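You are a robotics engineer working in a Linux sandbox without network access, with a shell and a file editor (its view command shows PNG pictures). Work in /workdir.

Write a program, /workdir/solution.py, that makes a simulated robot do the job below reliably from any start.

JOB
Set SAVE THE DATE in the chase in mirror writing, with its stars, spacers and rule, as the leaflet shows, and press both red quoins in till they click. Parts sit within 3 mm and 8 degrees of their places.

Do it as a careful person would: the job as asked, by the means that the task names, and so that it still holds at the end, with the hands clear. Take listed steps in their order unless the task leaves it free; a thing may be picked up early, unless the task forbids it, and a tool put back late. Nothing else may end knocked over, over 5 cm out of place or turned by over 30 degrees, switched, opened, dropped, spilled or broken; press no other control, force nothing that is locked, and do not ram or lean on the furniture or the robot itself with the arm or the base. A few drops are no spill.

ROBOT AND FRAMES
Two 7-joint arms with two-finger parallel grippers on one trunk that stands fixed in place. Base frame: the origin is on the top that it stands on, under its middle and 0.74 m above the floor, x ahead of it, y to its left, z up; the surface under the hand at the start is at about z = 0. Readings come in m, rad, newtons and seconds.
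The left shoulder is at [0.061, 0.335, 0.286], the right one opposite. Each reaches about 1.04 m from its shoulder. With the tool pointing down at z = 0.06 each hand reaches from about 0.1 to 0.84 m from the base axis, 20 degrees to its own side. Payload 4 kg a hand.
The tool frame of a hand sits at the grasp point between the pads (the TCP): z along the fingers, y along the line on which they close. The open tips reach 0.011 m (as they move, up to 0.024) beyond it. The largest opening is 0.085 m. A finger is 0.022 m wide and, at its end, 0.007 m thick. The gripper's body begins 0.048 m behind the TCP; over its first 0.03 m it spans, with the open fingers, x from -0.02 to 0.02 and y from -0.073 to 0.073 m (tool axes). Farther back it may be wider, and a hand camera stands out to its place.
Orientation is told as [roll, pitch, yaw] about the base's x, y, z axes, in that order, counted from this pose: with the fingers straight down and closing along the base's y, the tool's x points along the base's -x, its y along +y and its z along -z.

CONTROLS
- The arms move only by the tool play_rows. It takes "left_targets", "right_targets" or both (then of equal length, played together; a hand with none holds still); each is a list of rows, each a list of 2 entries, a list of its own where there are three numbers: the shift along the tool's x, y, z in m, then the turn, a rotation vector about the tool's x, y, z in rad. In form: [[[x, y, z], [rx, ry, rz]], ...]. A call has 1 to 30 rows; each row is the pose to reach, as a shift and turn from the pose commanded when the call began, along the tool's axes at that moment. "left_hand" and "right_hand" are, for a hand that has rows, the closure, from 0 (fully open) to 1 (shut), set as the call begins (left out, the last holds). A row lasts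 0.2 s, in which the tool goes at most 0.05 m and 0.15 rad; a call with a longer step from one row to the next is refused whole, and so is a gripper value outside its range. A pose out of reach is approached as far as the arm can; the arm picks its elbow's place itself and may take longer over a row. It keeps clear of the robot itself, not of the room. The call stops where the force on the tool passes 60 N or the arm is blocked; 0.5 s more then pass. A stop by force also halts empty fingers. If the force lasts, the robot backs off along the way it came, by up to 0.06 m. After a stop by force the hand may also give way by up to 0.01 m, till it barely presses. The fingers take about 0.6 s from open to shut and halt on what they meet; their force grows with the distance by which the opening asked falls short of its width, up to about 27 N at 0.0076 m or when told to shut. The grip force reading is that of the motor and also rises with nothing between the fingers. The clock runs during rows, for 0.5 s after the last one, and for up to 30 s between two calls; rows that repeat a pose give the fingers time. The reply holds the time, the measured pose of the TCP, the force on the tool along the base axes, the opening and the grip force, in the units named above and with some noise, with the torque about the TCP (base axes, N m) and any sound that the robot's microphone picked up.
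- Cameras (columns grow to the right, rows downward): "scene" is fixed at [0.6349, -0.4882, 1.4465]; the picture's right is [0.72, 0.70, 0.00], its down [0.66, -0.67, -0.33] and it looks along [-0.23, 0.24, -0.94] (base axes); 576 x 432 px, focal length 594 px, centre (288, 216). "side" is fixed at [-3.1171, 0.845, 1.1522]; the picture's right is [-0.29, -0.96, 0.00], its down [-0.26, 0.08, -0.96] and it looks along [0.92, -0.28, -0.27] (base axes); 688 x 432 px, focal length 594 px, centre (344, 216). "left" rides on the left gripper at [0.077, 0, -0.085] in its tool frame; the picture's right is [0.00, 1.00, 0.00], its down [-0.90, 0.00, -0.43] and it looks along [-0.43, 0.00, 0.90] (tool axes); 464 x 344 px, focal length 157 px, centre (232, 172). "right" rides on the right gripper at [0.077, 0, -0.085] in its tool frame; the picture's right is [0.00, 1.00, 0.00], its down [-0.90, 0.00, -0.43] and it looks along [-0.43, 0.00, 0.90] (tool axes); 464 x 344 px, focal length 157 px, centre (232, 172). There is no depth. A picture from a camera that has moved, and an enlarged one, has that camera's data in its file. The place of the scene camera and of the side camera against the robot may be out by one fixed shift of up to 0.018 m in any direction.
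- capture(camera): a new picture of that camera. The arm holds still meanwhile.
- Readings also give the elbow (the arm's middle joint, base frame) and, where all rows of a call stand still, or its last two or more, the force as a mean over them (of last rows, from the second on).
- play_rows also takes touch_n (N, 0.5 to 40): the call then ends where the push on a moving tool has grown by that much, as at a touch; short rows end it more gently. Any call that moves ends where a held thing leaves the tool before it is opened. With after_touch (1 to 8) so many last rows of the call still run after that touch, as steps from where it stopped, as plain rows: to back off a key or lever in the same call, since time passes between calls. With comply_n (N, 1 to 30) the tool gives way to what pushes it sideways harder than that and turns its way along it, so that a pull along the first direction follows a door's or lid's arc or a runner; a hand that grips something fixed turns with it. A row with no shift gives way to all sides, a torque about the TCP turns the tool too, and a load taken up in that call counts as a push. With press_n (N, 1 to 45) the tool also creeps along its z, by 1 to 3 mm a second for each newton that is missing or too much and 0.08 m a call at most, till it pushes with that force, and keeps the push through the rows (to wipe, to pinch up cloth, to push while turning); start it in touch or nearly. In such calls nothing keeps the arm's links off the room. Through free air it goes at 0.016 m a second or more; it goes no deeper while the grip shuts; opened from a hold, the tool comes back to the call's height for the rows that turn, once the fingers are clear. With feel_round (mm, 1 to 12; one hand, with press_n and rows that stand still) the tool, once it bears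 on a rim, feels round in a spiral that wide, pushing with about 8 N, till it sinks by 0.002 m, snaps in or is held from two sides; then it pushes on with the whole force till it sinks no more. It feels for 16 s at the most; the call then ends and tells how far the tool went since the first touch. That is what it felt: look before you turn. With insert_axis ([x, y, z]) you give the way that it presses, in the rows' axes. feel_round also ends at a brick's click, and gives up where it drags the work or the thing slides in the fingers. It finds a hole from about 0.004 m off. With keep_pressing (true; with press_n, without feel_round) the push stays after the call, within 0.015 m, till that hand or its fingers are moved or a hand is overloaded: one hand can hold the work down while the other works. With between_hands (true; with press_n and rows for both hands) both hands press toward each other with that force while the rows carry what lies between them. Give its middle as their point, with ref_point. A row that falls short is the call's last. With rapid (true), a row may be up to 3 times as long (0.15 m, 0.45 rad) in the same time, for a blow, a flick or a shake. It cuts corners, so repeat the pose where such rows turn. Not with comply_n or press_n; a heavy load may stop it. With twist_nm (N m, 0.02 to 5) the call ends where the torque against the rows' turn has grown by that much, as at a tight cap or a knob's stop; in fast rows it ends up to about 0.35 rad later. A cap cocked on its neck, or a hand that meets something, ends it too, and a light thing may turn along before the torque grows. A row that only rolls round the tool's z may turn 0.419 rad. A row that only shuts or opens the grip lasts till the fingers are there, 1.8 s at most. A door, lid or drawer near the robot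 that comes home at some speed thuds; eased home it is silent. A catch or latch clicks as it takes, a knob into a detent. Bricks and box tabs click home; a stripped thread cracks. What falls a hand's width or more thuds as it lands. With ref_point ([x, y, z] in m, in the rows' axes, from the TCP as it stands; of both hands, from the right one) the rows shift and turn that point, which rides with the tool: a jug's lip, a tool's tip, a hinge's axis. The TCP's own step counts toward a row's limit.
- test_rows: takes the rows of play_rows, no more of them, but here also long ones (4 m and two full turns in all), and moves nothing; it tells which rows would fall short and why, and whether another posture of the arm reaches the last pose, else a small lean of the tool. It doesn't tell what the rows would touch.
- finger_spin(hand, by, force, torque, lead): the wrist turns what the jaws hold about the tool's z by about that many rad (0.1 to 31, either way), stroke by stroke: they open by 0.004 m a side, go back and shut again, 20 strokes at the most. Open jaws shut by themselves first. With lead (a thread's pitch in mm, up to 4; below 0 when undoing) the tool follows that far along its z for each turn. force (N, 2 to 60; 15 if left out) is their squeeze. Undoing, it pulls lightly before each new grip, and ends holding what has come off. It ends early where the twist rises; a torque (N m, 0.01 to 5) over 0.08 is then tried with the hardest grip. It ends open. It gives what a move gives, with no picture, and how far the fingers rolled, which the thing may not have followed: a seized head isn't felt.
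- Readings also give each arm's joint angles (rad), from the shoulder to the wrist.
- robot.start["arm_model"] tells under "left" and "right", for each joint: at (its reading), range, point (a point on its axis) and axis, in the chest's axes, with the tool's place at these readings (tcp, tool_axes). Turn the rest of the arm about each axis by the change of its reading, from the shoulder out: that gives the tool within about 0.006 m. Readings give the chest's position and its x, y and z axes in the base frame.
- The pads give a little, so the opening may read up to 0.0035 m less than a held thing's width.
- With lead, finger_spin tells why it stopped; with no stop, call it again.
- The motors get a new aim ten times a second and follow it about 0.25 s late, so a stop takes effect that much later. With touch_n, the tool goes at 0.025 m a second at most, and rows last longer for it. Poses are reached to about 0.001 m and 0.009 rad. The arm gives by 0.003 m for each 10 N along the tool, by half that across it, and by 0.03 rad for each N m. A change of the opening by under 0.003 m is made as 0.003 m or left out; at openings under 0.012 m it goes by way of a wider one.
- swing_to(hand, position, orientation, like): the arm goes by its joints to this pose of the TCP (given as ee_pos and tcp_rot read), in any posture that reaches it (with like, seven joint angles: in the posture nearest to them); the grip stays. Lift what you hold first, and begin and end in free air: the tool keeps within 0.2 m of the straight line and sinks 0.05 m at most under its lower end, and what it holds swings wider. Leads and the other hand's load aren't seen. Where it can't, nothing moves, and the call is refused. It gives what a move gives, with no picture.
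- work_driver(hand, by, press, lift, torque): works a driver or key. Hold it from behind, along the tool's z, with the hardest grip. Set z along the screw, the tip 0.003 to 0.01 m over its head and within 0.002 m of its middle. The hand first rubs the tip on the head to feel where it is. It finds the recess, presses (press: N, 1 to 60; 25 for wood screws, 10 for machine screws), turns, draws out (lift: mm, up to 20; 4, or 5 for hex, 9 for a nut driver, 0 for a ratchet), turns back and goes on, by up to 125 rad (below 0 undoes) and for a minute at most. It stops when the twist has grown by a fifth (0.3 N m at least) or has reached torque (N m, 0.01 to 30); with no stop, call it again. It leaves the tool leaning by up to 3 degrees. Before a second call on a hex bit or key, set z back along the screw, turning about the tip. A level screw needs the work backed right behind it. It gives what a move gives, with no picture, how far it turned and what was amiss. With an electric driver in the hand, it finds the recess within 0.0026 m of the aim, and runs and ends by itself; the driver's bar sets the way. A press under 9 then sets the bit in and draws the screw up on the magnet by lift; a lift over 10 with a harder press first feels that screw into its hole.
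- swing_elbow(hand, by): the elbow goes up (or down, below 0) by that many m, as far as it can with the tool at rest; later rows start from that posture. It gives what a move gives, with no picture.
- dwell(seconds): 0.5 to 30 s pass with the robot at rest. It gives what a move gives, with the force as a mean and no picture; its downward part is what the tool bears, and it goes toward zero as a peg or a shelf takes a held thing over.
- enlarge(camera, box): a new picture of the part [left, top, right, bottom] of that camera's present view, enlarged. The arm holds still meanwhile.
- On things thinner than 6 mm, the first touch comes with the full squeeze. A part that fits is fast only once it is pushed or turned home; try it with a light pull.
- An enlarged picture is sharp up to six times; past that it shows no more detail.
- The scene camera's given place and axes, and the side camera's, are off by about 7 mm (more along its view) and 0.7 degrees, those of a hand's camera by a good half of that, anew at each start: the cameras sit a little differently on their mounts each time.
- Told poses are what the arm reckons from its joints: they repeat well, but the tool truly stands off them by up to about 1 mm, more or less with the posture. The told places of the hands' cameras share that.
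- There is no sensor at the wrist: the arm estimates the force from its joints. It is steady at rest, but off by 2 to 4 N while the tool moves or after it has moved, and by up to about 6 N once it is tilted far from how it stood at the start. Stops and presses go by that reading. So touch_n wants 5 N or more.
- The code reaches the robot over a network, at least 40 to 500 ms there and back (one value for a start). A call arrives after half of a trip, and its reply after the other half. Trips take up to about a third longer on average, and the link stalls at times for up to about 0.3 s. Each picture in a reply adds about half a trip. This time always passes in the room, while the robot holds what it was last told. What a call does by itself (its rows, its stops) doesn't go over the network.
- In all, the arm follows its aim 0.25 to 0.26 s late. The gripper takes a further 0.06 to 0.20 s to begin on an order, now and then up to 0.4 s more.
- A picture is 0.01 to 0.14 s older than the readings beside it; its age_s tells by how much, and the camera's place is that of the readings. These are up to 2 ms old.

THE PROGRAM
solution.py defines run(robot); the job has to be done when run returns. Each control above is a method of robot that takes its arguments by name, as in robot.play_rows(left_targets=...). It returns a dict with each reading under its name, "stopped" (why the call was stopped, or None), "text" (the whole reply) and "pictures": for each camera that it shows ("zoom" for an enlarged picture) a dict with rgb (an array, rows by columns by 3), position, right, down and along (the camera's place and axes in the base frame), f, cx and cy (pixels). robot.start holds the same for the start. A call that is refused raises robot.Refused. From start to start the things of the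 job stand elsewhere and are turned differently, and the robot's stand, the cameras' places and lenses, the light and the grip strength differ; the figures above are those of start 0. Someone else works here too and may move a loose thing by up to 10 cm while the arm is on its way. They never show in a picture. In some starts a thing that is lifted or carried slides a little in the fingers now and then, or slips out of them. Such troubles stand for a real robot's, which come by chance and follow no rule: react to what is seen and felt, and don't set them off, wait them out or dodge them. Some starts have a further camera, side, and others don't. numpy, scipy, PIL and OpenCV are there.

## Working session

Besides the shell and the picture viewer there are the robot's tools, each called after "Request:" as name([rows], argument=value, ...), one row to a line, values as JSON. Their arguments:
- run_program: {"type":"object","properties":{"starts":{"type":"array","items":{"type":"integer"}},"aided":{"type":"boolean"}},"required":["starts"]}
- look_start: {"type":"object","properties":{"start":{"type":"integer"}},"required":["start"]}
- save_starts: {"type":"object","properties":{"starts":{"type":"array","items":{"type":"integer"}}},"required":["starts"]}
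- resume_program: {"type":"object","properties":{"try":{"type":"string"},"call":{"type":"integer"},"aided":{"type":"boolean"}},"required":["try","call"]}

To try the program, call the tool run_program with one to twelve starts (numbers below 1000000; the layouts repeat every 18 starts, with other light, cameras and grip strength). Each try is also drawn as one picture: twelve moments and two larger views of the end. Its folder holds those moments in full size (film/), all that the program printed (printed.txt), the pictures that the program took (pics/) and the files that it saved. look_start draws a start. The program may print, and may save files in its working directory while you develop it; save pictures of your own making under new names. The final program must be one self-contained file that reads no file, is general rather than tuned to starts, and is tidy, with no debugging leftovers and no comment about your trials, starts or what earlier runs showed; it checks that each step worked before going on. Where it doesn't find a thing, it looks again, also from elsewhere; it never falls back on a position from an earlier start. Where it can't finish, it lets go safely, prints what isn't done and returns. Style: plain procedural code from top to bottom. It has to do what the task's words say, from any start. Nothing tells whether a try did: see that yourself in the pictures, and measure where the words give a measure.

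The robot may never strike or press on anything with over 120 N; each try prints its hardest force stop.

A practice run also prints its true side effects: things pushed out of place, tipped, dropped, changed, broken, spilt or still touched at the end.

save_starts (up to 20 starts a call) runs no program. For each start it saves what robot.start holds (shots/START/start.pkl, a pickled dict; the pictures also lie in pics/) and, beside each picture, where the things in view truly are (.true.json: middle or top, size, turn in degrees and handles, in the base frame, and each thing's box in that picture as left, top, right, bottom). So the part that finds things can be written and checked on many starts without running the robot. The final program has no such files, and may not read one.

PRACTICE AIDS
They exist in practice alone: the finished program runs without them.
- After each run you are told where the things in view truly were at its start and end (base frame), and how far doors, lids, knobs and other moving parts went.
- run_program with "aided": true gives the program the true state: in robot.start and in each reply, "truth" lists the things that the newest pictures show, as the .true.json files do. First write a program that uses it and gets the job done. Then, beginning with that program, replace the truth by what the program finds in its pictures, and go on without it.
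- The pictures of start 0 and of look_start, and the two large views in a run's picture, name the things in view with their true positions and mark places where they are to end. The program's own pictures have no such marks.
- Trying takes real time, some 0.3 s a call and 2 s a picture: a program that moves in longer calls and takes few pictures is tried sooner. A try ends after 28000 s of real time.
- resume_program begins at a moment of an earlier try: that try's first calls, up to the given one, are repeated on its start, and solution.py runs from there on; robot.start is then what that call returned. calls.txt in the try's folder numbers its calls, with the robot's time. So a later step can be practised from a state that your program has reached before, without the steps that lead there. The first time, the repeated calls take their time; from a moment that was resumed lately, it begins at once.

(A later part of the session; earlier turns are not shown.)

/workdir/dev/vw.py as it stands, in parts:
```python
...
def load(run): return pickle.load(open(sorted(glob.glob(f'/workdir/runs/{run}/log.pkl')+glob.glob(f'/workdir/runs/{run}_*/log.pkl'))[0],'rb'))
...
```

```bash
cd /workdir && cat src/f_job.py; cat dev/ed.py dev/build.py dev/log.py dev/x_drop.py dev/x_drop2.py dev/short.py
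```

```text
# ---------------------------------------------------------------------------------- handling

def sight(world, kind, expected):
    """Looks closely for a loose part where it is expected. Gives its pose, or None."""
    if kind == "rule":
        view = look(world, corners(expected, 0.16, 0.06))
        rough = find_rule(view, expected[:2, 3], (0.24, 0.24))
        found, support = (None, 0) if rough is None else fit_rule(view, rough)
        seen = [SimpleNamespace(kind="rule", pose=found)] if support > 0.5 else []
    else:
        seen = find_blocks(look(world, corners(expected, 0.06, 0.06)), expected[:3, 3], 0.04, world.chase)
    stale = [part for part in world.loose if apart(part.pose, expected) < 0.005]
    remember(world, seen)
    world.loose = [part for part in world.loose if all(part is not old for old in stale)]
    for part in seen:
        if part.kind == kind and apart(part.pose, expected) < 0.03:
            reverse = kind in SYMMETRIC and part.pose[:2, 0] @ expected[:2, 0] < 0
            return part.pose @ HALF_TURN if reverse else part.pose
    return None


def close_on(world, grip):
    """Feels the last of the way to a part and shuts the fingers on it."""
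    start, goal = tool_of(world), grip.pose @ grip.grasp
    forget(world, grip.pose)
    world.trail = [grip.pose[:3, 3]]
    if feel(world, goal, 9) or row(tool_of(world), goal)[0][2] > 0.003:
        move(world, start, 0.015)
        raise Mishap(f"the fingers met something above the {grip.kind}")
    width = set_fingers(world, 0)
    print(f"  gripped {width} for {grip.across:.4f} err {np.round(np.array(row(goal, tool_of(world))) * 1000, 1).tolist()}")  #D
    if abs(width + 0.001 - grip.across) > (0.0035 if grip.spot is None else 0.0065):
        set_fingers(world, max(width, grip.across) + 2 * FINGER_SLACK)
        move(world, start, 0.015)
        raise Mishap(f"the fingers did not close on the {grip.kind}")
    world.held = SimpleNamespace(**vars(grip) | {"pose": np.linalg.inv(tool_of(world)) @ grip.pose}, width=width)
    world.held.pose[1, 3] -= apply(world.held.pose, (0, 0, size_of(grip.kind)[2] / 2 - BODY))[1]


def take(world, grip):
    """Picks up an upright part, after a last look at it."""
    travel(world, grip.hand, lifted(grip.pose) @ grip.grasp, opening=grip.opening)
    found = sight(world, grip.kind, grip.pose)
    if found is None:
        world.mirages.append((grip.kind, grip.pose))
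        world.trail = [grip.pose[:3, 3]]
        raise Mishap(f"the {grip.kind} is not where it was")
    print(f"  seen {grip.kind} off {np.round((np.linalg.inv(grip.pose) @ found)[:3, 3] * 1000, 1)} turn {np.degrees(wrap(heading(found) - heading(grip.pose))):.1f}")  #D
    if apart(found, grip.pose) > 0.015 or abs(wrap(heading(found) - heading(grip.pose))) > 0.15:
        raise Mishap(f"the {grip.kind} has moved")
    if apart(found, grip.pose) > 0.003:
        move(world, lifted(found) @ grip.grasp)
    grip.pose = found
    close_on(world, grip)
    move(world, lifted(found) @ grip.grasp, 0.015)


def locate_chase(world):
    """Measures where the chase is, from higher up if it is not seen where it was."""
    def fitted(guess):
        view = look(world, corners(guess, *np.add(CHASE_SIZE, 0.02)))
        return view, fit(view, "chase", guess, reaches=(0.008, 0.004, 0.002, 0.001))[0]

    view, found = fitted(world.chase)
    print(f"  chase off {np.round((np.linalg.inv(world.chase) @ found)[:2, 3] * 1000, 2)} turn {np.degrees(wrap(heading(found) - heading(world.chase))):.2f}")  #D
    if not shows_chase(view, found):
        start = tool_of(world)
        move(world, above(world, world.hand, start), 0.03)
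        found = find_chase(look(world))
        print(f"! chase doubted {None if found is None else np.round(row(world.chase, found), 4).tolist()}")  #D
        if found is None:
            raise Mishap("the chase is not to be seen")
        world.chase = found
        move(world, start, 0.03)
        found = fitted(found)[1]
    world.chase = found


def centred(view, place, centres):
    """The pose of a held part, moved across the view to where the jaws have had the last letters."""
    if not centres:
        return place
    aside = np.median(centres[-3:]) - apply(np.linalg.inv(view.pose), place[:3, 3])[0]
    return pose(aside * view.pose[:3, 0]) @ place


def locate_held(world):
    """Measures how the part sits in the fingers, where it may have sunk and tilted."""
    held, centres = world.held, world.centres[world.hand]
    expected = tool_of(world) @ held.pose
    size = (0.15, 0.02) if held.kind == "rule" else (0.04, 0.04)
    view = look(world, corners(raised(expected, -0.003), *size))
    expected = centred(view, expected, centres)
    if held.kind == "rule":
        found, support = fit_rule(view, expected)
    else:
        starts = [raised(expected, -sunk) @ pose((0, aside, 0)) for sunk in np.arange(-0.0015, 0.007, 0.0015)
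                  for aside in ((0,) if centres else (-0.001, 0, 0.001))]
        found, support = max((fit(view, held.kind, start, (1, 2, 5), (0.001, 0.0007)) for start in starts),
                             key=lambda result: result[1])
    if held.kind not in PLAIN:
        tilted, more = fit(view, held.kind, found, (0, 1, 2, 4, 5))
        print(f"  tilted {np.round(np.array(row(expected, tilted)) * 1000, 1).tolist()} support {more:.2f}")  #D
        if more > support + 0.08 and (support < 0.4 or abs(row(found, tilted)[1][1]) > 0.06):
            found, support = tilted, more
        if support < 0.4:
            raise Mishap(f"the {held.kind} is not seen in the fingers")
        centres.append(apply(np.linalg.inv(view.pose), found[:3, 3])[0])
    print(f"  held {np.round(np.array(row(expected, found)) * 1000, 1).tolist()} support {support:.2f} in view x {(np.linalg.inv(view.pose) @ found)[0, 3] * 1000:.2f}")  #D
    held.pose = np.linalg.inv(tool_of(world)) @ centred(view, found if support >= 0.4 else expected, centres)


def holding_at(world, place):
    """The tool pose that has the held part at a pose."""
    return place @ np.linalg.inv(world.held.pose)


def held_error(world, place):
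    """The shift and the turn by which the held part is off a pose."""
    return np.array(row(place, tool_of(world) @ world.held.pose))


def let_go(world, away):
    """Opens the fingers a little and draws them off the part, to a pose."""
    held, world.held = world.held, None
    world.trail = world.trail[:1]
    set_fingers(world, held.width + 0.009)
    move(world, away, 0.02)


def lower(world, entry, seated):
    """Lowers the held part into the chase till it is no higher than seated above its place.
    Where it catches on the rim, it is tried a little to either side."""
    for aside in (0, 0.001, -0.001, 0.002, -0.002):
        aim = entry @ pose((0, aside, 0))
        mouth = raised(aim, CHASE_TOP - CHANNEL_FLOOR + 0.003)
        if feel(world, holding_at(world, mouth), 9) and held_error(world, mouth)[0, 2] > 0.002:
            raise Mishap(f"something is in the way of the {world.held.kind}")
        print(f"  mouth {np.round(held_error(world, mouth) * 1000, 1).tolist()}")  #D
        sink(world, holding_at(world, raised(aim, -0.005)), 7)
        for _ in range(3):
            height = held_error(world, entry)[0, 2]
            print(f"  down {np.round(held_error(world, entry) * 1000, 1).tolist()} F {reading(world, 'wrist_force')}")  #D
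            if height < seated:
                return
            sink(world, raised(tool_of(world), -height - 0.005), 11)
            if held_error(world, entry)[0, 2] > max(height - 0.0005, seated):
                print(f"  stays {np.round(held_error(world, entry) * 1000, 1).tolist()}")  #D
                break
        move(world, raised(tool_of(world), CHASE_TOP - CHANNEL_FLOOR + 0.003 - held_error(world, entry)[0, 2]))
    raise Mishap(f"the {world.held.kind} does not go in")


def put(world, place):
    """Sets the held part into the chase, a little short of its place, and slides it home.
    With each new try it goes in farther back, in case its neighbour has been pushed along."""
    slides = place.kind not in ("rule", "quoin")
    world.entries += 1
    gap = pose((-min(0.004 * world.entries, 0.012) * slides, 0, 0))
    for _ in range(3):
        former = world.chase
        travel(world, world.hand, holding_at(world, lifted(former @ place.pose @ gap)), 0.03)
        locate_chase(world)
        if apart(former @ place.pose, world.chase @ place.pose) < 0.008:
            break
    locate_held(world)
    world.clicked = False
    home = world.chase @ place.pose
    lower(world, home @ gap, 0.0075 if place.kind == "quoin" else 0.004)
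    if slides:
        start = raised(tool_of(world), 0.001)
        goal = pose(home[:3, 0] * (0.001 - held_error(world, home)[0, 0])) @ start
        play(world, [start] + glide(world.hand, start, goal, 0.0015), touch_n=9)
        print(f"  slid {np.round(held_error(world, home) * 1000, 1).tolist()} F {reading(world, 'wrist_force')}")  #D
    let_go(world, raised(tool_of(world), 0.04))


def matches(kind, found, home):
    """Whether a part at a pose is in its place. A quoin may still stand proud of it."""
    print(f"  check {kind} {np.round(np.array(row(home, found)) * 1000, 1).tolist()}")  #D
    if kind == "quoin":
        found = raised(found, -np.clip(found[2, 3] - home[2, 3], 0, QUOIN_TAPER))
    flips = [np.eye(4)] + [HALF_TURN] * (kind in SYMMETRIC)
    return any(np.all(np.linalg.norm(row(home, found @ flip), axis=1) < [0.0027, 0.11]) for flip in flips)


def stands_at(view, kind, home):
    """Whether the view shows a part in its place."""
    found, support = fit_rule(view, home) if kind == "rule" else fit(view, kind, home)
    print(f"  support {kind} {support:.2f}")  #D
    return support > (0.35 if kind in SYMMETRIC else 0.5) and matches(kind, found, home)


def check(world, place):
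    """Looks whether a part stands in its place, a second time from higher up if need be."""
    for again in (False, True):
        if again:
            move(world, within_reach(world.hand, raised(tool_of(world), 0.04), 0.01), opening=0.06)
            locate_chase(world)
        home = world.chase @ place.pose
        if stands_at(look(world, corners(home, WIDTH[place.kind] + 0.035, 0.05)), place.kind, home):
            return
    raise Mishap(f"the {place.kind} is not seen in its place")


def press(world, place):
    """Presses a quoin in with the shut fingertips, harder each time, till it clicks."""
    hand, goal = pressing_pose(world, world.chase @ place.pose)
    if hand != world.hand:
        travel(world, hand, raised(goal, 0.04), opening=0.04)
        locate_chase(world)
        hand, goal = pressing_pose(world, world.chase @ place.pose)
    travel(world, hand, raised(goal, 0.04), opening=0)
    for force in (22, 30, 38):
        move(world, raised(goal, 0.01))
        heights = [*np.arange(0.008, -0.0005 * force - 0.006, -0.0015), -0.01, 0.01]
        play(world, [raised(goal, height) for height in heights], touch_n=force, after_touch=2)
        print(f"  press {force} z {(tool_of(world)[2, 3] - goal[2, 3]) * 1000:.1f} clicked {world.clicked}")  #D
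        if world.clicked:
            break
    move(world, raised(goal, 0.03))
    set_fingers(world, 0.04)
    if not world.clicked:
        raise Mishap("the quoin does not click")


def lead_in(world, hand, poses, opening=None):
    """Brings a hand to the first of some poses, then straight on through the others."""
    travel(world, hand, poses[0], 0.03, opening)
    for goal in poses[1:]:
        move(world, goal, 0.02)


def set_down(world, spot):
    """Stands the held part on a free spot."""
    kind, tool = world.held.kind, holding_at(world, spot @ world.held.stance)
    world.spots.append(spot)
    lead_in(world, world.hand, stages(kind, raised(tool, 0.015), 0))
    sink(world, raised(tool, -0.004), 7)
    print(f"  set down {np.round(np.array(row(tool, tool_of(world))) * 1000, 1).tolist()} z {(tool_of(world)[2, 3] - tool[2, 3]) * 1000:.1f} q {reading(world, 'joint angles')}")  #D
    _, high, behind = stages(kind, tool_of(world), 0.03)
    let_go(world, behind)
    rise(world, high[2, 3])


def relay(world, grip):
    """Picks up a part, whichever way it lies, and stands it on a free spot."""
    poses = stages(grip.kind, grip.pose @ grip.grasp, 0.03)
    lead_in(world, grip.hand, poses, grip.opening)
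    close_on(world, grip)
    rise(world, poses[0][2, 3])
    set_down(world, grip.spot)


def recover(world):
    """After a mishap: lifts the hand clear and puts down what it still holds."""
    if world.blocked:
        unblock(world)
    if world.held:
        rise(world, 0.085)
        cost, spot = best_spot(world, world.held, tool_of(world))
        if cost == np.inf:
            raise Stuck(f"there is no room to put the {world.held.kind} down")
        set_down(world, spot)
    elif world.hand:
        rise(world, 0.085)


# ----------------------------------------------------------------------------------- the job

def advance(world, place):
    """Takes the next step toward filling a place. Tells whether it is filled."""
    kind, home, stray = place.kind, world.chase @ place.pose, None
    if world.trail or all(part.kind != kind for part in world.loose):
        stray = search(world, kind)
        world.trail = [stray.pose[:3, 3]] if stray and not stray.standing else []
        if stray and stray.standing:
            remember(world, [stray])
            stray = None
        elif stray and matches(kind, stray.pose, home):
            if kind == "quoin" and not world.clicked:
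                press(world, place)
            return True
    grip = choose_grip(world, place, stray)
    print(("! " if grip.spot is not None else "") + f"{kind}: {grip.hand} cost {grip.cost:.2f} pick {np.round(angles(grip.pose @ grip.grasp)[1:], 2)} twist {twist(grip.hand, grip.pose @ grip.grasp):.1f} clock {world.readings['clock']}" + ("" if grip.spot is None else f" relay steps {grip.steps} to {np.round(grip.spot[:3, 3], 3)} lean {angles(grip.stance @ grip.grasp)[1]:.2f} twist {twist(grip.hand, grip.spot @ grip.stance @ grip.grasp):.1f}"))  #D
    world.tried.append((grip.hand, grip.pose @ grip.grasp))
    if grip.spot is not None:
        relay(world, grip)
        return False
    take(world, grip)
    world.tried.append((grip.hand, home @ grip.grasp))
    put(world, place)
    if kind == "quoin":
        press(world, place)
    check(world, place)
    return True


def start_afresh(world):
    """Clears what is remembered of the attempts at one place."""
    world.trail = []  # where a part that may have gone astray was last
    world.tried = []  # the hands and poses that have been used
    world.spots = []  # the spots on which the part has been stood
    world.mirages = []  # the kinds and poses that a closer look has not borne out
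    world.entries = 0
    world.clicked = False


def fill(world, place):
    """Brings a part of the right kind to a place, trying again after each mishap."""
    mishap = None
    for _ in range(24):
        try:
            if mishap:
                recover(world)
            mishap = None
            if advance(world, place):
                world.done.append(place)
                start_afresh(world)
                return
        except (Mishap, world.robot.Refused) as reason:
            print(f"! mishap at {world.readings['clock']}: {reason}")  #D
            mishap = reason
    raise Stuck(f"the {place.kind} cannot be set: {mishap or 'it does not come to stand upright'}")


def review(world):
    """Looks over the forme from above. Gives the places that are not filled as they should be."""
    doubtful = world.done
    for x in (0.04, -0.04, 0):
        for view in look_down(world, apply(world.chase, (x, 0, 0)), 0.15, 0.21) if doubtful else []:
            chase = fit(view, "chase", world.chase, reaches=(0.004, 0.002, 0.001))[0]
            doubtful = [place for place in doubtful if not stands_at(view, place.kind, chase @ place.pose)]
    return doubtful


def withdraw(world):
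    """Puts down what is still held and takes the hands clear of the work."""
    for _ in range(3):
        with suppress(Mishap, Stuck, world.robot.Refused):
            recover(world)
            park(world)
            return


def new_world(robot):
    """All that is known about the robot and the work."""
    world = SimpleNamespace(
        robot=robot, tools={}, cameras={}, random=np.random.default_rng(0),
        hand=None,  # the hand at work, while the other one is parked
        parking={hand: (0.35, 0.25 * side, 0.48) for hand, side in SIDE.items()},
        held=None,  # the grip on the part in the fingers, with the part's pose in the tool's frame
        centres={hand: [] for hand in SIDE},  # where each camera has seen letters between the jaws
        chase=None, trays=[], room=None, floors=None,
        loose=[],  # the parts that stand upright off the chase
        done=[],  # the places that are filled
        blocked=False)
    start_afresh(world)
    note(world, robot.start)
    for hand in SIDE:
        camera = make_view(robot.start["pictures"][hand], np.eye(4), 1)
        camera.on_tool = np.linalg.inv(world.tools[hand]) @ camera.told
        camera.size = np.array(camera.rgb.shape[1::-1])
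        camera.mount, camera.gains = np.eye(4), 1
        world.cameras[hand] = camera
    return world


def run(robot):
    """Does the job, and says what is left of it if it cannot be finished."""
    world = new_world(robot)
    places, amiss = forme(), []
    try:
        raise_hands(world)
        survey(world)
        for place in places:
            fill(world, place)
        amiss = review(world)
    except (Mishap, Stuck, robot.Refused) as reason:
        print(f"Not done, or not checked: {reason}")
    withdraw(world)
    for place in amiss + places[len(world.done):]:
        print(f"Not done: the {place.kind} at {np.round(place.pose[:2, 3], 3)} in the chase")


import re
def sub(path, old, new, count=1):
    path='/workdir/src/'+path
    s=open(path).read()
    assert old in s, (path, old)
    open(path,'w').write(s.replace(old,new,count))
def cut(path,name,new):
    path='/workdir/src/'+path
    s=open(path).read()
    m=re.search(r'^def '+name+r'\(.*?(?=^def |^@|^# ---|^[A-Z_]+ = |\Z)',s,re.S|re.M); assert m,name
    open(path,'w').write(s[:m.start()]+(new.lstrip('\n')+'\n\n' if new.strip() else '')+s[m.end():])
import sys,glob,re
s=''.join(open(f).read() for f in sorted(glob.glob('/workdir/src/[a-z]_*.py'))).replace('@@GLYPHS@@',open('/workdir/dev/glyphs.txt').read())
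open('/workdir/dev/sol.py','w').write(s.rstrip()+'\n')
if len(sys.argv)>1:
    if 'clean' in sys.argv: s=''.join(l for l in s.splitlines(True) if not l.rstrip().endswith('#D'))
    extra=''.join(open(f).read() for f in sys.argv[1:] if f!='clean')
    open('/workdir/solution.py','w').write(s.rstrip()+'\n'+extra)


import pickle, sys, time, traceback, builtins
_LOG, _SHOWN = [], ('!', 'Not done', 'END')
_out = open('log.txt', 'w')
def print(*a):
    builtins.print(*a, file=_out, flush=True)
    if a and str(a[0]).startswith(_SHOWN): builtins.print(*a)
_look, _run = look, run
def look(world, points=None):
    v = _look(world, points)
    c = world.cameras[world.hand]
    _LOG.append(dict(tag=sys._getframe(1).f_code.co_name, h=world.hand, told=v.told, pose=v.pose, f=v.f, centre=v.centre, gains=c.gains,
                     jpg=cv2.imencode('.png', np.round(v.rgb / c.gains).astype(np.uint8))[1], tool=tool_of(world), chase=world.chase,
                     held=world.held and dict(vars(world.held)), points=points, done=len(world.done)))
    print(f"    [pic {len(_LOG) - 1} {_LOG[-1]['tag']}]")
    return v
def run(robot):
    t = time.time()
    try:
        _run(robot)
    except Exception:
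        print('!', traceback.format_exc()[-900:])
    pickle.dump(_LOG, open('log.pkl', 'wb'))
    print('END real', round(time.time() - t), 'pictures', len(_LOG))


_put, _check, _fill, _seen = put, check, fill, {}
_rng = None
def put(world, place):
    global _rng
    _rng = _rng or np.random.default_rng(int(abs(world.chase[0, 3]) * 1e6))
    if id(place) not in _seen:
        _seen[id(place)] = _rng.choice(['drop', 'false', 'none'], p=[0.8, 0.1, 0.1] if place.kind in ('rule', 'quoin') else [0.35, 0.05, 0.6])
        if _seen[id(place)] == 'drop':
            goal = holding_at(world, lifted(world.chase @ place.pose))
            poses = glide(world.hand, tool_of(world), goal, 0.03)
            k = int(_rng.choice([0, _rng.integers(len(poses)), max(len(poses) - 1 - _rng.integers(4), 0)], p=[0.15, 0.4, 0.45]))
            if k > 0:
                travel(world, world.hand, poses[k - 1], 0.03)
            if _rng.random() < 0.6:
                t = tool_of(world) @ pose((0, 0, TIP)) @ pose((0, 0, 0), 0, _rng.uniform(-0.3, 0.3), _rng.uniform(-0.3, 0.3) * (place.kind != 'rule')) @ pose((0, 0, -TIP))
                if burden(world, world.hand, t) < 1 and place.kind != 'rule':
                    move(world, t)
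            held, world.held = world.held, None
            world.trail = [(tool_of(world) @ held.pose)[:3, 3]] + world.trail[:1]
            play(world, glide(world.hand, tool_of(world), poses[min(k + 1, len(poses) - 1)], 0.03), 0.06)
            raise Mishap(f'DROPPED {place.kind}')
    return _put(world, place)
def check(world, place):
    if _seen.get(id(place)) == 'false':
        _seen[id(place)] = 'none'
        raise Mishap(f'FALSE CHECK {place.kind}')
    return _check(world, place)
def fill(world, place):
    try:
        _fill(world, place)
    except Stuck as reason:
        print('! STUCK', reason)
        with suppress(Mishap, Stuck): recover(world)
        start_afresh(world)
    pickle.dump(_LOG, open('log.pkl', 'wb'))
_SHOWN = ('! STUCK', '! Trace', 'Not done', 'END')


_put, _fill, _left = put, fill, {}
_rng = None
def put(world, place):
    global _rng
    _rng = _rng or np.random.default_rng(int(abs(world.chase[0, 3]) * 1e6))
    if id(place) not in _left:
        _left[id(place)] = 4 if place.kind == 'rule' else 2 if place.kind == 'quoin' else int(_rng.random() < 0.1)
    if _left[id(place)] > 0:
        _left[id(place)] -= 1
        goal = holding_at(world, lifted(world.chase @ place.pose))
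        poses = glide(world.hand, tool_of(world), goal, 0.03)
        k = int(_rng.choice([0, _rng.integers(len(poses)), max(len(poses) - 1 - _rng.integers(4), 0)], p=[0.1, 0.4, 0.5]))
        if k > 0:
            travel(world, world.hand, poses[k - 1], 0.03)
        if _rng.random() < 0.6:
            t = tool_of(world) @ pose((0, 0, TIP)) @ pose((0, 0, 0), 0, _rng.uniform(-0.3, 0.3) * (place.kind != 'rule'), _rng.uniform(-0.3, 0.3)) @ pose((0, 0, -TIP))
            if burden(world, world.hand, t) < 1:
                move(world, t)
        held, world.held = world.held, None
        trail = [(tool_of(world) @ held.pose)[:3, 3]] + world.trail[:1]
        start_afresh(world)
        world.trail = trail
        play(world, glide(world.hand, tool_of(world), poses[min(k + 1, len(poses) - 1)], 0.03), 0.06)
        print(f'! DROPPED {place.kind} at {world.readings["clock"]}')
        raise Again()
    return _put(world, place)
    pass
def fill(world, place):
    while True:
        try:
            _fill(world, place)
        except Again:
            with suppress(Mishap): recover(world)
            continue
        except Stuck as reason:
            print('! STUCK', reason)
            with suppress(Mishap, Stuck): recover(world)
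            start_afresh(world)
        break
    pickle.dump(_LOG, open('log.pkl', 'wb'))
_SHOWN = ('! STUCK', '! Trace', 'Not done', 'END')
"compact event list of a try"
import sys,re
out=[];zero=0;pic=0
for l in open(f'/workdir/runs/{sys.argv[1]}/log.txt'):
    m=re.match(r'\s+\[pic (\d+)',l)
    if m: pic=int(m[1])
    if not l.startswith(('!','Not')): continue
    l=l.strip()[2:]
    m=re.match(r'inspect \S+ at (\[.*?\]) views (\d+) score (\S+)',l)
    if m and float(m[3])<0.62 and zero>=0:
        zero+=1
        if zero>1: continue
    else:
        if zero>1: out.append(f'   ... {zero-1} more poor inspections')
        zero=0
    l=re.sub(r'\s+',' ',l).replace('inspect','i').replace('strangers','str').replace('mishap at','M').replace('views','v').replace('score','s').replace('relay steps','steps')
    out.append(f'{pic} '+l)
print('\n'.join(out))
```

```bash
cd /workdir && python3 dev/build.py clean && ls runs | tail -8 && ls runs/022_start44 && head -5 runs/022_start44/calls.txt | cut -c1-300 && for s in 44 46; do echo "=== $s"; python3 dev/short.py 022_start$s | grep -n -i "rule\|STUCK" | cut -c1-190 | head -60; done
```

```text
021_start43
021_start8
022_start44
022_start45
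022_start46
022_start47
022_start48
022_start49
calls.txt
film
film.png
log.pkl
log.txt
pics
printed.txt
solution.py
1 2.3 s play_rows
2 3.4 s swing_elbow
3 15.7 s swing_to
4 16.0 s capture
5 18.6 s play_rows
=== 44
22:130 DROPPED rule at 1031.2
23:135 i rule at [0.308 0.04 ] v 5 s 0.94 pos [0.313 0.042 0.052] up [0. 0. 1.] str []
24:135 rule: right cost 1.20 pick [-0. 0.] twist 1.1 clock 1056.3 steps 0 to [ 0.46 -0.32 0. ] lean -0.00 twist -0.0
25:139 i rule at [ 0.461 -0.32 ] v 4 s 1.13 pos [ 0.461 -0.32 0.021] up [-0. 0. 1.] str [[0.461, -0.32, 0.02]]
26:140 DROPPED rule at 1135.2
27:145 i rule at [ 0.311 -0.044] v 5 s 0.87 pos [ 0.302 -0.03 0.021] up [-0. 1. -0.02] str []
28:145 rule: right cost 27.27 pick [-0. -0.02] twist 0.7 clock 1153.2 steps 2 to [ 0.46 -0.32 0. ] lean -0.00 twist -1.5
29:149 i rule at [ 0.454 -0.321] v 4 s 0.89 pos [ 0.449 -0.322 0.004] up [-0. 1. 0.05] str [[0.454, -0.321, 0.02]]
30:149 rule: right cost 29.36 pick [ 0. -0.05] twist 1.6 clock 1221.2 steps 2 to [ 0.48 -0.36 0. ] lean -0.00 twist -0.7
31:153 i rule at [ 0.48 -0.36] v 4 s 0.93 pos [ 0.474 -0.367 0.004] up [0. 1. 0.04] str [[0.48, -0.36, 0.02]]
32:153 rule: right cost 35.27 pick [0. 0.04] twist -0.7 clock 1279.6 steps 2 to [ 0.48 -0.4 0. ] lean -0.00 twist -0.6
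33:157 i rule at [ 0.48 -0.399] v 4 s 0.90 pos [ 0.489 -0.392 0.004] up [0. 1. 0.08] str [[0.48, -0.399, 0.02]]
34:157 rule: left cost 43.25 pick [ 0.97 -0.14] twist 0.2 clock 1334.1 steps 1 to [ 0.12 -0.08 0. ] lean -0.60 twist 1.0
35:162 i rule at [ 0.123 -0.071] v 5 s 0.90 pos [ 0.116 -0.09 0.06 ] up [ 1. -0. 0.01] str []
36:162 rule: right cost 21.42 pick [-0.01 0. ] twist -0.1 clock 1408.3 steps 1 to [ 0.3 -0.5 0. ] lean -0.00 twist -1.7
37:167 i rule at [ 0.307 -0.495] v 5 s 0.90 pos [ 0.305 -0.496 0.059] up [-1. -0. -0.] str []
38:167 rule: right cost 6.55 pick [-0.47 0. ] twist 1.4 clock 1477.7 steps 0 to [0.06 0.14 0. ] lean 1.10 twist 1.6
39:172 i rule at [0.061 0.14 ] v 5 s 0.95 pos [0.06 0.139 0.021] up [0. 0. 1.] str [[0.061, 0.14, 0.02]]
40:173 DROPPED rule at 1582.6
41:178 i rule at [0.067 0.136] v 5 s 0.96 pos [0.067 0.136 0.021] up [ 0. -0.01 1. ] str [[0.067, 0.136, 0.02]]
42:179 DROPPED rule at 1648.8
43:184 i rule at [0.244 0.025] v 5 s 0.84 pos [0.26 0.028 0.021] up [ 0.01 -1. -0.01] str []
44:184 rule: left cost 38.48 pick [-0.48 -0.01] twist -0.3 clock 1666.7 steps 1 to [ 0.46 -0.32 0. ] lean 1.10 twist 0.6
45:184 M 1695.6: the fingers met something above the rule
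46:188 i rule at [0.335 0.158] v 4 s 0.69 pos [0.272 0.056 0.022] up [-0.02 -1. 0. ] str [[0.335, 0.158, 0.02]]
47:192 i rule at [0.272 0.056] v 4 s 0.81 pos [0.279 0.033 0.028] up [-0. -0.95 0.31] str [[0.335, 0.158, 0.02]]
48:192 rule: right cost 43.23 pick [0.99 0.59] twist 1.4 clock 1729.8 steps 1 to [ 0.36 -0.48 0. ] lean -0.50 twist 1.7
50:197 i rule at [0.279 0.033] v 5 s 0.82 pos [0.26 0.028 0.022] up [ 0. -1. -0.] str []
51:197 rule: left cost 44.56 pick [-0.47 -0. ] twist -0.3 clock 1778.2 steps 1 to [ 0.48 -0.34 0. ] lean 1.10 twist 0.5
52:197 M 1808.4: the fingers met something above the rule
53:201 i rule at [0.337 0.158] v 4 s 0.57 pos [0.301 0.169 0.01 ] up [-0. -1. -0.] str [[0.337, 0.158, 0.02]]
54:206 i rule at [0.22 0.02] v 5 s 0.82 pos [0.259 0.028 0.021] up [-0.01 1. -0.03] str []
55:206 rule: left cost 50.76 pick [-0.48 -0.03] twist -0.3 clock 1844.4 steps 1 to [ 0.46 -0.34 0. ] lean 1.10 twist 0.5
56:206 M 1868.5: the fingers met something above the rule
57:210 i rule at [0.337 0.158] v 4 s 0.69 pos [0.272 0.056 0.022] up [0.01 1. 0.01] str [[0.337, 0.158, 0.02]]
58:214 i rule at [0.272 0.056] v 4 s 0.80 pos [0.279 0.034 0.028] up [-0. -0.94 0.33] str [[0.337, 0.158, 0.02]]
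59:214 rule: left cost 50.28 pick [-0.44 -0.38] twist -0.1 clock 1902.0 steps 1 to [ 0.12 -0.04 0. ] lean 1.10 twist -2.2
60:214 M 1921.2: the fingers met something above the rule
61:219 i rule at [0.279 0.034] v 5 s 0.81 pos [0.259 0.028 0.022] up [-0. -1. 0.01] str []
62:219 rule: right cost 54.42 pick [-0.47 -0.01] twist 0.8 clock 1939.4 steps 1 to [0.1 0.12 0. ] lean 1.10 twist 1.8
63:219 M 1976.5: the fingers met something above the rule
64:224 i rule at [0.259 0.028] v 5 s 0.85 pos [0.26 0.028 0.022] up [ 0. -1. 0.02] str []
65:224 rule: right cost 55.00 pick [-0.47 0.02] twist -2.3 clock 1994.0 steps 1 to [0.12 0.04 0. ] lean 1.10 twist 2.1
66:224 M 2018.9: the fingers met something above the rule
67:229 i rule at [0.26 0.028] v 5 s 0.83 pos [0.259 0.028 0.021] up [-0.01 1. -0.01] str []
68:229 rule: left cost 60.03 pick [-0.48 -0.01] twist -0.3 clock 2037.2 steps 1 to [ 0.46 -0.34 0. ] lean 1.10 twist 0.4
69:229 M 2075.1: the fingers met something above the rule
70:233 i rule at [0.337 0.158] v 4 s 0.67 pos [0.271 0.055 0.022] up [0. 1. 0.01] str [[0.337, 0.158, 0.02]]
71:237 i rule at [0.271 0.055] v 4 s 0.83 pos [0.278 0.033 0.028] up [ 0. -0.95 0.31] str [[0.337, 0.158, 0.02]]
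72:237 rule: right cost 60.26 pick [0.99 0.6 ] twist 1.4 clock 2108.9 steps 1 to [ 0.38 -0.48 0. ] lean -0.50 twist 2.0
74:242 i rule at [0.278 0.033] v 5 s 0.82 pos [0.259 0.028 0.022] up [ 0. -1. -0.01] str []
75:242 rule: right cost 63.73 pick [-0.47 -0.01] twist -2.3 clock 2157.4 steps 1 to [0.12 0.04 0. ] lean 1.10 twist 1.9
76:242 M 2181.9: the fingers met something above the rule
77:247 i rule at [0.259 0.028] v 5 s 0.83 pos [0.259 0.028 0.022] up [-0.01 1. -0.03] str []
78:247 rule: right cost 67.31 pick [-0.46 0.03] twist 0.8 clock 2200.0 steps 1 to [0.1 0.12 0. ] lean 1.10 twist 1.8
79:247 M 2223.9: the fingers met something above the rule
80:252 i rule at [0.259 0.028] v 5 s 0.83 pos [0.259 0.027 0.022] up [ 0. 1. -0.01] str []
81:252 rule: left cost 68.99 pick [-0.47 -0.01] twist -0.3 clock 2241.4 steps 1 to [ 0.46 -0.32 0. ] lean 1.10 twist 0.7
82:252 M 2280.2: the fingers met something above the rule
83:256 i rule at [0.335 0.158] v 4 s 0.56 pos [0.296 0.172 0.003] up [ 0.01 0.91 -0.42] str [[0.335, 0.158, 0.02]]
=== 46
16:117 DROPPED rule at 862.6
17:122 i rule at [ 0.47 -0.026] v 5 s 1.06 pos [ 0.47 -0.026 0.021] up [ 0. -0. 1.] str [[0.47, -0.026, 0.02]]
18:123 DROPPED rule at 904.7
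19:128 i rule at [ 0.42 -0.025] v 5 s 0.89 pos [ 0.418 -0.027 0.003] up [-0. 1. -0.02] str [[0.42, -0.025, 0.02]]
20:128 rule: left cost 37.50 pick [-0.47 -0.02] twist -0.6 clock 920.6 steps 1 to [ 0.48 -0.2 0. ] lean 1.10 twist 0.8
21:128 M 937.6: the fingers met something above the rule
22:133 i rule at [ 0.418 -0.027] v 5 s 0.89 pos [ 0.418 -0.028 0.004] up [-0. 1. -0.04] str []
23:133 rule: right cost 40.26 pick [-0.47 -0.04] twist -2.1 clock 954.0 steps 1 to [ 0.48 -0.2 0. ] lean 1.10 twist -1.6
24:133 M 980.8: the fingers met something above the rule
25:138 i rule at [ 0.424 -0.025] v 5 s 0.89 pos [ 0.416 -0.028 0.003] up [ 0. -1. -0.02] str [[0.424, -0.025, 0.02]]
26:138 rule: left cost 46.61 pick [-0.47 -0.02] twist -0.6 clock 997.4 steps 1 to [ 0.5 -0.28 0. ] lean 1.10 twist 0.7
27:138 M 1023.2: the fingers met something above the rule
28:143 i rule at [ 0.416 -0.028] v 5 s 0.88 pos [ 0.418 -0.027 0.004] up [ 0. -1. -0.03] str []
29:143 rule: right cost 44.65 pick [-0.47 -0.03] twist -2.1 clock 1039.4 steps 1 to [ 0.48 -0.2 0. ] lean 1.10 twist -1.8
30:143 M 1068.2: the fingers met something above the rule
31:148 i rule at [ 0.427 -0.024] v 5 s 0.90 pos [ 0.416 -0.027 0.003] up [-0. -1. -0.05] str [[0.427, -0.024, 0.02]]
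32:148 rule: left cost 53.90 pick [-0.47 -0.05] twist -0.6 clock 1084.6 steps 1 to [ 0.52 -0.3 0. ] lean 1.10 twist 0.5
33:148 M 1118.0: the fingers met something above the rule
34:153 i rule at [ 0.416 -0.027] v 5 s 0.87 pos [ 0.418 -0.027 0.003] up [-0.01 1. -0.05] str []
35:153 rule: right cost 51.36 pick [-0.48 -0.05] twist -2.1 clock 1134.3 steps 1 to [ 0.48 -0.2 0. ] lean 1.10 twist -1.7
36:153 M 1173.7: the fingers met something above the rule
37:158 i rule at [ 0.426 -0.024] v 5 s 0.87 pos [ 0.416 -0.027 0.003] up [ 0. -1. -0.05] str [[0.426, -0.024, 0.02]]
38:158 rule: right cost 59.41 pick [-0.37 0.05] twist 1.0 clock 1190.3 steps 1 to [0.18 0.1 0. ] lean 1.20 twist 1.5
39:158 M 1212.6: the fingers met something above the rule
40:163 i rule at [ 0.43 -0.023] v 5 s 0.89 pos [ 0.416 -0.028 0.003] up [-0. 1. -0.03] str [[0.43, -0.023, 0.02]]
41:163 rule: left cost 62.00 pick [-0.37 0.03] twist 2.5 clock 1228.2 steps 1 to [ 0.18 -0.08 0. ] lean 1.20 twist -1.9
42:163 M 1265.8: the fingers met something above the rule
43:168 i rule at [ 0.416 -0.028] v 5 s 0.88 pos [ 0.418 -0.027 0.003] up [ 0. -1. -0.03] str []
44:168 rule: left cost 58.28 pick [-0.47 -0.03] twist -0.6 clock 1282.7 steps 1 to [ 0.48 -0.22 0. ] lean 1.10 twist 0.9
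45:168 M 1312.3: the fingers met something above the rule
46:173 i rule at [ 0.418 -0.027] v 5 s 0.87 pos [ 0.418 -0.027 0.003] up [ 0. 1. -0.06] str []
47:173 rule: right cost 63.94 pick [-0.47 -0.07] twist -2.1 clock 1328.5 steps 1 to [0.18 0.1 0. ] lean 1.10 twist 1.7
48:173 M 1368.4: the fingers met something above the rule
49:178 i rule at [ 0.425 -0.025] v 5 s 0.88 pos [ 0.416 -0.027 0.004] up [ 0. 1. -0.04] str [[0.425, -0.025, 0.02]]
50:178 rule: right cost 67.59 pick [-0.37 0.04] twist 1.0 clock 1384.8 steps 1 to [0.18 0.1 0. ] lean 1.20 twist 1.6
51:178 M 1413.4: the fingers met something above the rule
52:183 i rule at [ 0.427 -0.024] v 5 s 0.89 pos [ 0.416 -0.027 0.003] up [ 0. 1. -0.03] str [[0.427, -0.024, 0.02]]
53:183 rule: right cost 70.81 pick [-0.57 0.04] twist 1.0 clock 1429.2 steps 1 to [0.18 0.1 0. ] lean 1.00 twist 1.6
54:183 M 1460.1: the fingers met something above the rule
55:188 i rule at [ 0.425 -0.024] v 5 s 0.90 pos [ 0.416 -0.028 0.002] up [-0. -1. -0.04] str [[0.425, -0.024, 0.02]]
56:188 rule: left cost 73.93 pick [-0.37 0.04] twist 2.5 clock 1476.9 steps 1 to [ 0.48 -0.2 0. ] lean 1.20 twist 0.9
57:188 M 1516.1: the fingers met something above the rule
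58:193 i rule at [ 0.416 -0.028] v 5 s 0.90 pos [ 0.418 -0.028 0.003] up [ 0. -1. -0.03] str []
59:193 rule: left cost 71.94 pick [-0.47 -0.04] twist -0.6 clock 1533.0 steps 1 to [ 0.48 -0.2 0. ] lean 1.10 twist 0.9
60:193 M 1562.7: the fingers met something above the rule
61:198 i rule at [ 0.418 -0.028] v 5 s 0.87 pos [ 0.418 -0.027 0.003] up [-0. -1. -0.03] str []
62:198 rule: right cost 73.43 pick [-0.47 -0.03] twist -2.1 clock 1579.0 steps 1 to [0.18 0.1 0. ] lean 1.10 twist 1.8
63:198 M 1620.2: the fingers met something above the rule
64:203 i rule at [ 0.428 -0.024] v 5 s 0.89 pos [ 0.417 -0.027 0.003] up [-0.01 1. -0.06] str [[0.428, -0.024, 0.02]]
65:203 rule: left cost 78.23 pick [-0.56 0.07] twist 2.4 clock 1636.5 steps 1 to [ 0.48 -0.2 0. ] lean 1.00 twist 1.0
66:203 M 1675.1: the fingers met something above the rule
67:208 i rule at [ 0.431 -0.023] v 5 s 0.91 pos [ 0.419 -0.027 0.004] up [-0. 1. -0.02] str [[0.431, -0.023, 0.02]]
68:208 rule: right cost 63.89 pick [0.2 0.02] twist 1.0 clock 1691.5 steps 2 to [ 0.48 -0.2 0. ] lean 0.20 twist -0.5
69:208 M 1730.0: the fingers met something above the rule
70:213 i rule at [ 0.427 -0.024] v 5 s 0.89 pos [ 0.417 -0.027 0.003] up [ 0. 1. -0.04] str [[0.427, -0.024, 0.02]]
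71:213 rule: right cost 82.16 pick [-0. 0.04] twist 1.0 clock 1745.8 steps 2 to [ 0.48 -0.22 0. ] lean -0.00 twist 1.8
72:213 M 1776.2: the fingers met something above the rule
73:218 i rule at [ 0.428 -0.023] v 5 s 0.89 pos [ 0.418 -0.027 0.003] up [ 0. -1. -0.03] str [[0.428, -0.023, 0.02]]
74:218 rule: left cost 82.76 pick [-0. -0.03] twist -0.6 clock 1792.2 steps 2 to [ 0.18 -0.08 0. ] lean -0.00 twist 0.6
75:218 M 1833.0: the fingers met something above the rule
```

```bash
cd /workdir && grep -n -i -B6 -A3 "blocked\|force on\|stopped" runs/022_start47/log.txt | cut -c1-230 | head -90; grep -n "^chase" runs/022_start47/log.txt runs/022_start44/log.txt | cut -c1-300
```

```text
870-   travel right [ 0.332 -0.164  0.087] sag 0.003 q [0.428, 0.618, -0.171, 1.901, 0.101, 0.983, -0.126]
871-  gripped 0.0252 for 0.0254 err [[0.0, 0.2, 0.1], [-0.1, -1.5, -3.8]]
872-   travel right [ 0.382 -0.375  0.087] sag 0.019 q [-0.974, 0.504, -0.696, 2.402, 0.086, 0.157, 0.969]
873-  1871.9 the right upper arm leant on something, up to 104 N
874-  1871.9 hardest press of base, trunk or arm so far: 76 N
875-  1871.9 stops so far: 1
876:  1871.9 stopped in row 4 (right hand): the arm was blocked (upper arm on something outside); the commanded pose is now the measured one
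877:! mishap at 1871.9: stopped in row 4 (right hand): the arm was blocked (upper arm on something outside); the commanded pose is now the measured one
878-  1872.9 the right upper arm leant on something, up to 20 N
879-  1872.9 hardest press of base, trunk or arm so far: 76 N
880-  1872.9 stops so far: 1
--
883-  1876.7 hardest press of base, trunk or arm so far: 76 N
884-  1876.7 stops so far: 1
885-   travel right [ 0.297 -0.579  0.087] sag 0.013 q [-1.552, 0.49, -0.623, 2.358, 0.009, 0.176, 0.956]
886-  1878.0 the right upper arm leant on something, up to 41 N
887-  1878.0 hardest press of base, trunk or arm so far: 76 N
888-  1878.0 stops so far: 2
889:  1878.0 stopped in row 4 (right hand): the arm was blocked; the commanded pose is now the measured one
890:! mishap at 1878.0: stopped in row 4 (right hand): the arm was blocked; the commanded pose is now the measured one
891-  1879.1 the right upper arm leant on something, up to 6 N
892-  1879.1 hardest press of base, trunk or arm so far: 76 N
893-  1879.1 stops so far: 2
--
897-  1882.4 hardest press of base, trunk or arm so far: 76 N
898-  1882.4 stops so far: 2
899-   travel right [ 0.417 -0.561  0.087] sag 0.010 q [-1.087, 0.545, -0.454, 2.162, -0.023, 0.222, 0.773]
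900-  1883.7 the right upper arm leant on something, up to 76 N
901-  1883.7 hardest press of base, trunk or arm so far: 76 N
902-  1883.7 stops so far: 3
903:  1883.7 stopped in row 4 (right hand): the arm was blocked (upper arm on something outside); the commanded pose is now the measured one
904:! mishap at 1883.7: stopped in row 4 (right hand): the arm was blocked (upper arm on something outside); the commanded pose is now the measured one
905-  1885.2 the right upper arm leant on something, up to 43 N
906-  1885.2 hardest press of base, trunk or arm so far: 76 N
907-  1885.2 stops so far: 3
--
911-  1887.9 hardest press of base, trunk or arm so far: 76 N
912-  1887.9 stops so far: 3
913-   travel right [ 0.337 -0.579  0.087] sag 0.012 q [-1.396, 0.511, -0.564, 2.292, -0.024, 0.188, 0.918]
914-  1889.2 the right upper arm leant on something, up to 49 N
915-  1889.2 hardest press of base, trunk or arm so far: 76 N
916-  1889.2 stops so far: 4
917:  1889.2 stopped in row 4 (right hand): the arm was blocked; the commanded pose is now the measured one
918:! mishap at 1889.2: stopped in row 4 (right hand): the arm was blocked; the commanded pose is now the measured one
919-  1890.2 the right upper arm leant on something, up to 6 N
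920-  1890.2 hardest press of base, trunk or arm so far: 76 N
921-  1890.2 stops so far: 4
--
960-  1920.7 hardest press of base, trunk or arm so far: 76 N
961-  1920.7 stops so far: 4
962-    [pic 259 look_from]
963-  1922.2 the right upper arm leant on something, up to 54 N
964-  1922.2 hardest press of base, trunk or arm so far: 76 N
965-  1922.2 stops so far: 5
966:  1922.2 stopped in row 4 (right hand): the arm was blocked (upper arm on something outside); the commanded pose is now the measured one
967-! inspect quoin at [ 0.4 -0.5] views 4 score 0.97 pos [ 0.4  -0.5   0.02] up [-0.04 -0.03  1.  ] strangers [[0.4, -0.5, 0.021]]
968-quoin: right cost 0.00 pick [-0.  0.] twist -0.7 clock 1922.2
969-  1927.2 the right upper arm leant on something, up to 60 N
970-  1927.2 hardest press of base, trunk or arm so far: 76 N
971-  1927.2 stops so far: 6
972:  1927.2 stopped in row 3 (right hand): the arm was blocked (upper arm on something outside); the commanded pose is now the measured one
973:! mishap at 1927.2: stopped in row 3 (right hand): the arm was blocked (upper arm on something outside); the commanded pose is now the measured one
974-  1928.2 the right upper arm leant on something, up to 15 N
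975-  1928.2 hardest press of base, trunk or arm so far: 76 N
976-  1928.2 stops so far: 6
977-  1930.0 the right upper arm leant on something, up to 59 N
978-  1930.0 hardest press of base, trunk or arm so far: 76 N
979-  1930.0 stops so far: 7
980:  1930.0 stopped in row 2 (right hand): the arm was blocked (upper arm on something outside); the commanded pose is now the measured one
981:! mishap at 1930.0: stopped in row 2 (right hand): the arm was blocked (upper arm on something outside); the commanded pose is now the measured one
982-  1931.0 hardest press of base, trunk or arm so far: 76 N
983-  1931.0 stops so far: 7
984-  1933.2 the right upper arm leant on something, up to 68 N
985-  1933.2 hardest press of base, trunk or arm so far: 76 N
986-  1933.2 stops so far: 8
987:  1933.2 stopped in row 2 (right hand): the arm was blocked (upper arm on something outside); the commanded pose is now the measured one
988:! mishap at 1933.2: stopped in row 2 (right hand): the arm was blocked (upper arm on something outside); the commanded pose is now the measured one
989-  1934.2 hardest press of base, trunk or arm so far: 76 N
990-  1934.2 stops so far: 8
991-  1935.2 hardest press of base, trunk or arm so far: 76 N
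992-  1935.2 stops so far: 8
993-quoin: right cost 2.88 pick [-0.  0.] twist 2.5 clock 1935.2
994-  1936.2 the right upper arm leant on something, up to 34 N
995-  1936.2 hardest press of base, trunk or arm so far: 76 N
996-  1936.2 stops so far: 9
997:  1936.2 stopped in row 2 (right hand): the arm was blocked (upper arm on something outside); the commanded pose is now the measured one
998:! mishap at 1936.2: stopped in row 2 (right hand): the arm was blocked (upper arm on something outside); the commanded pose is now the measured one
999-  1937.2 the right upper arm leant on something, up to 14 N
1000-  1937.2 hardest press of base, trunk or arm so far: 76 N
1001-  1937.2 stops so far: 9
runs/022_start47/log.txt:32:chase [ 0.3761 -0.0395  0.018 ] -77.64261664867254 trays [array([0.391, 0.261, 0.   ]), array([ 0.333, -0.326,  0.   ])] {'left': (0.35, 0.4, 0.48), 'right': (0.35, -0.45, 0.48)}
runs/022_start44/log.txt:32:chase [0.2838 0.0016 0.018 ] -81.25625360124478 trays [array([0.274, 0.301, 0.   ]), array([ 0.258, -0.279,  0.   ])] {'left': (0.35, 0.45, 0.48), 'right': (0.35, -0.45, 0.48)}
```

```bash
cd /workdir && grep -n -i -B4 -A3 "blocked\|force on\|stopped" runs/022_start44/log.txt | cut -c1-230 | head -60; python3 -c "
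import pickle
s=pickle.load(open('shots/0/start.pkl','rb'))
import pprint; pprint.pprint(s['arm_model']['right'])"
```

```text
298-   travel right [ 0.482 -0.424  0.087] sag 0.005 q [-0.246, 0.698, 0.293, 1.731, -0.569, 1.023, -0.625]
299-  636.4 the right forearm leant on something, up to 19 N
300-  637.6 the right forearm leant on something, up to 32 N
301-  637.6 stops so far: 1
302:  637.6 stopped in row 2 (right hand): the arm was blocked; the commanded pose is now the measured one
303:! mishap at 637.6: stopped in row 2 (right hand): the arm was blocked; the commanded pose is now the measured one
304-  638.8 the right forearm leant on something, up to 6 N
305-  638.8 stops so far: 1
306-  640.0 stops so far: 1
--
326-  667.8 stops so far: 1
327-   travel right [ 0.482 -0.425  0.087] sag 0.007 q [-0.197, 0.703, 0.367, 1.737, -0.609, 1.04, -0.588]
328-  669.1 the right forearm leant on something, up to 15 N
329-  669.1 stops so far: 2
330:  669.1 stopped in row 2 (right hand): the arm was blocked; the commanded pose is now the measured one
331:! mishap at 669.1: stopped in row 2 (right hand): the arm was blocked; the commanded pose is now the measured one
332-  670.3 stops so far: 2
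333-  671.6 stops so far: 2
334-  673.4 stops so far: 2
--
1063-   travel right [ 0.278 -0.024  0.167] sag 0.001 q [0.613, 0.372, -0.061, 1.981, -0.428, 0.888, 1.99]
1064-  1759.1 the right upper arm leant on something, up to 48 N
1065-  1759.1 hardest press of base, trunk or arm so far: 31 N
1066-  1759.1 stops so far: 3
1067:  1759.1 stopped in row 8 (right hand): the arm was blocked (upper arm on something outside); the commanded pose is now the measured one
1068:! mishap at 1759.1: stopped in row 8 (right hand): the arm was blocked (upper arm on something outside); the commanded pose is now the measured one
1069-  1760.3 the right upper arm leant on something, up to 17 N
1070-  1760.3 hardest press of base, trunk or arm so far: 31 N
1071-  1760.3 stops so far: 3
--
1409-   travel right [ 0.276 -0.024  0.167] sag 0.001 q [0.62, 0.363, -0.061, 1.988, -0.429, 0.88, 1.983]
1410-  2138.1 the right upper arm leant on something, up to 60 N
1411-  2138.1 hardest press of base, trunk or arm so far: 60 N
1412-  2138.1 stops so far: 4
1413:  2138.1 stopped in row 7 (right hand): the arm was blocked (upper arm on something outside); the commanded pose is now the measured one
1414:! mishap at 2138.1: stopped in row 7 (right hand): the arm was blocked (upper arm on something outside); the commanded pose is now the measured one
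1415-  2139.3 the right upper arm leant on something, up to 23 N
1416-  2139.3 hardest press of base, trunk or arm so far: 60 N
1417-  2139.3 stops so far: 4
--
1885-   travel right [ 0.276 -0.024  0.167] sag 0.002 q [0.604, 0.368, -0.082, 1.986, -0.424, 0.881, 1.976]
1886-  2675.5 the right upper arm leant on something, up to 55 N
1887-  2675.5 hardest press of base, trunk or arm so far: 60 N
1888-  2675.5 stops so far: 5
1889:  2675.5 stopped in row 7 (right hand): the arm was blocked (upper arm on something outside); the commanded pose is now the measured one
1890:! mishap at 2675.5: stopped in row 7 (right hand): the arm was blocked (upper arm on something outside); the commanded pose is now the measured one
1891-  2676.7 the right upper arm leant on something, up to 56 N
1892-  2676.7 hardest press of base, trunk or arm so far: 60 N
1893-  2676.7 stops so far: 5
{'at': [1.94342, -0.54751, 1.16379, 1.77971, 0.49899, 1.5968, 2.3164],
 'axis': [[0.0, 0.0, 1.0],
          [-0.9314, -0.364, 0.0],
          [-0.1895, 0.4848, -0.8538],
          [-0.6542, 0.5862, 0.478],
          [-0.677, -0.7355, -0.0246],
          [-0.7358, 0.6772, -0.0004],
          [0.0007, 0.0014, 1.0]],
 'point': [[0.06, -0.33, -0.1283],
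           [0.065, -0.328, 0.0],
           [0.1108, -0.4277, 0.1797],
           [0.1465, -0.526, 0.3623],
           [0.2835, -0.3689, 0.3705],
           [0.355, -0.2909, 0.3731],
           [0.3548, -0.291, 0.2057]],
 'range': [[-3.05433, 3.05433],
           [-2.19911, 2.19911],
           [-3.05433, 3.05433],
           [0.03491, 2.53073],
           [-3.05433, 3.05433],
           [-2.04204, 2.04204],
           [-3.05433, 3.05433]],
 'slides': [False, False, False, False, False, False, False],
 'tcp': [0.3547, -0.2912, 0.0636],
 'tool_axes': [[-1.0, -0.0016, 0.0007],
               [-0.0016, 1.0, -0.0014],
               [-0.0007, -0.0014, -1.0]]}
```

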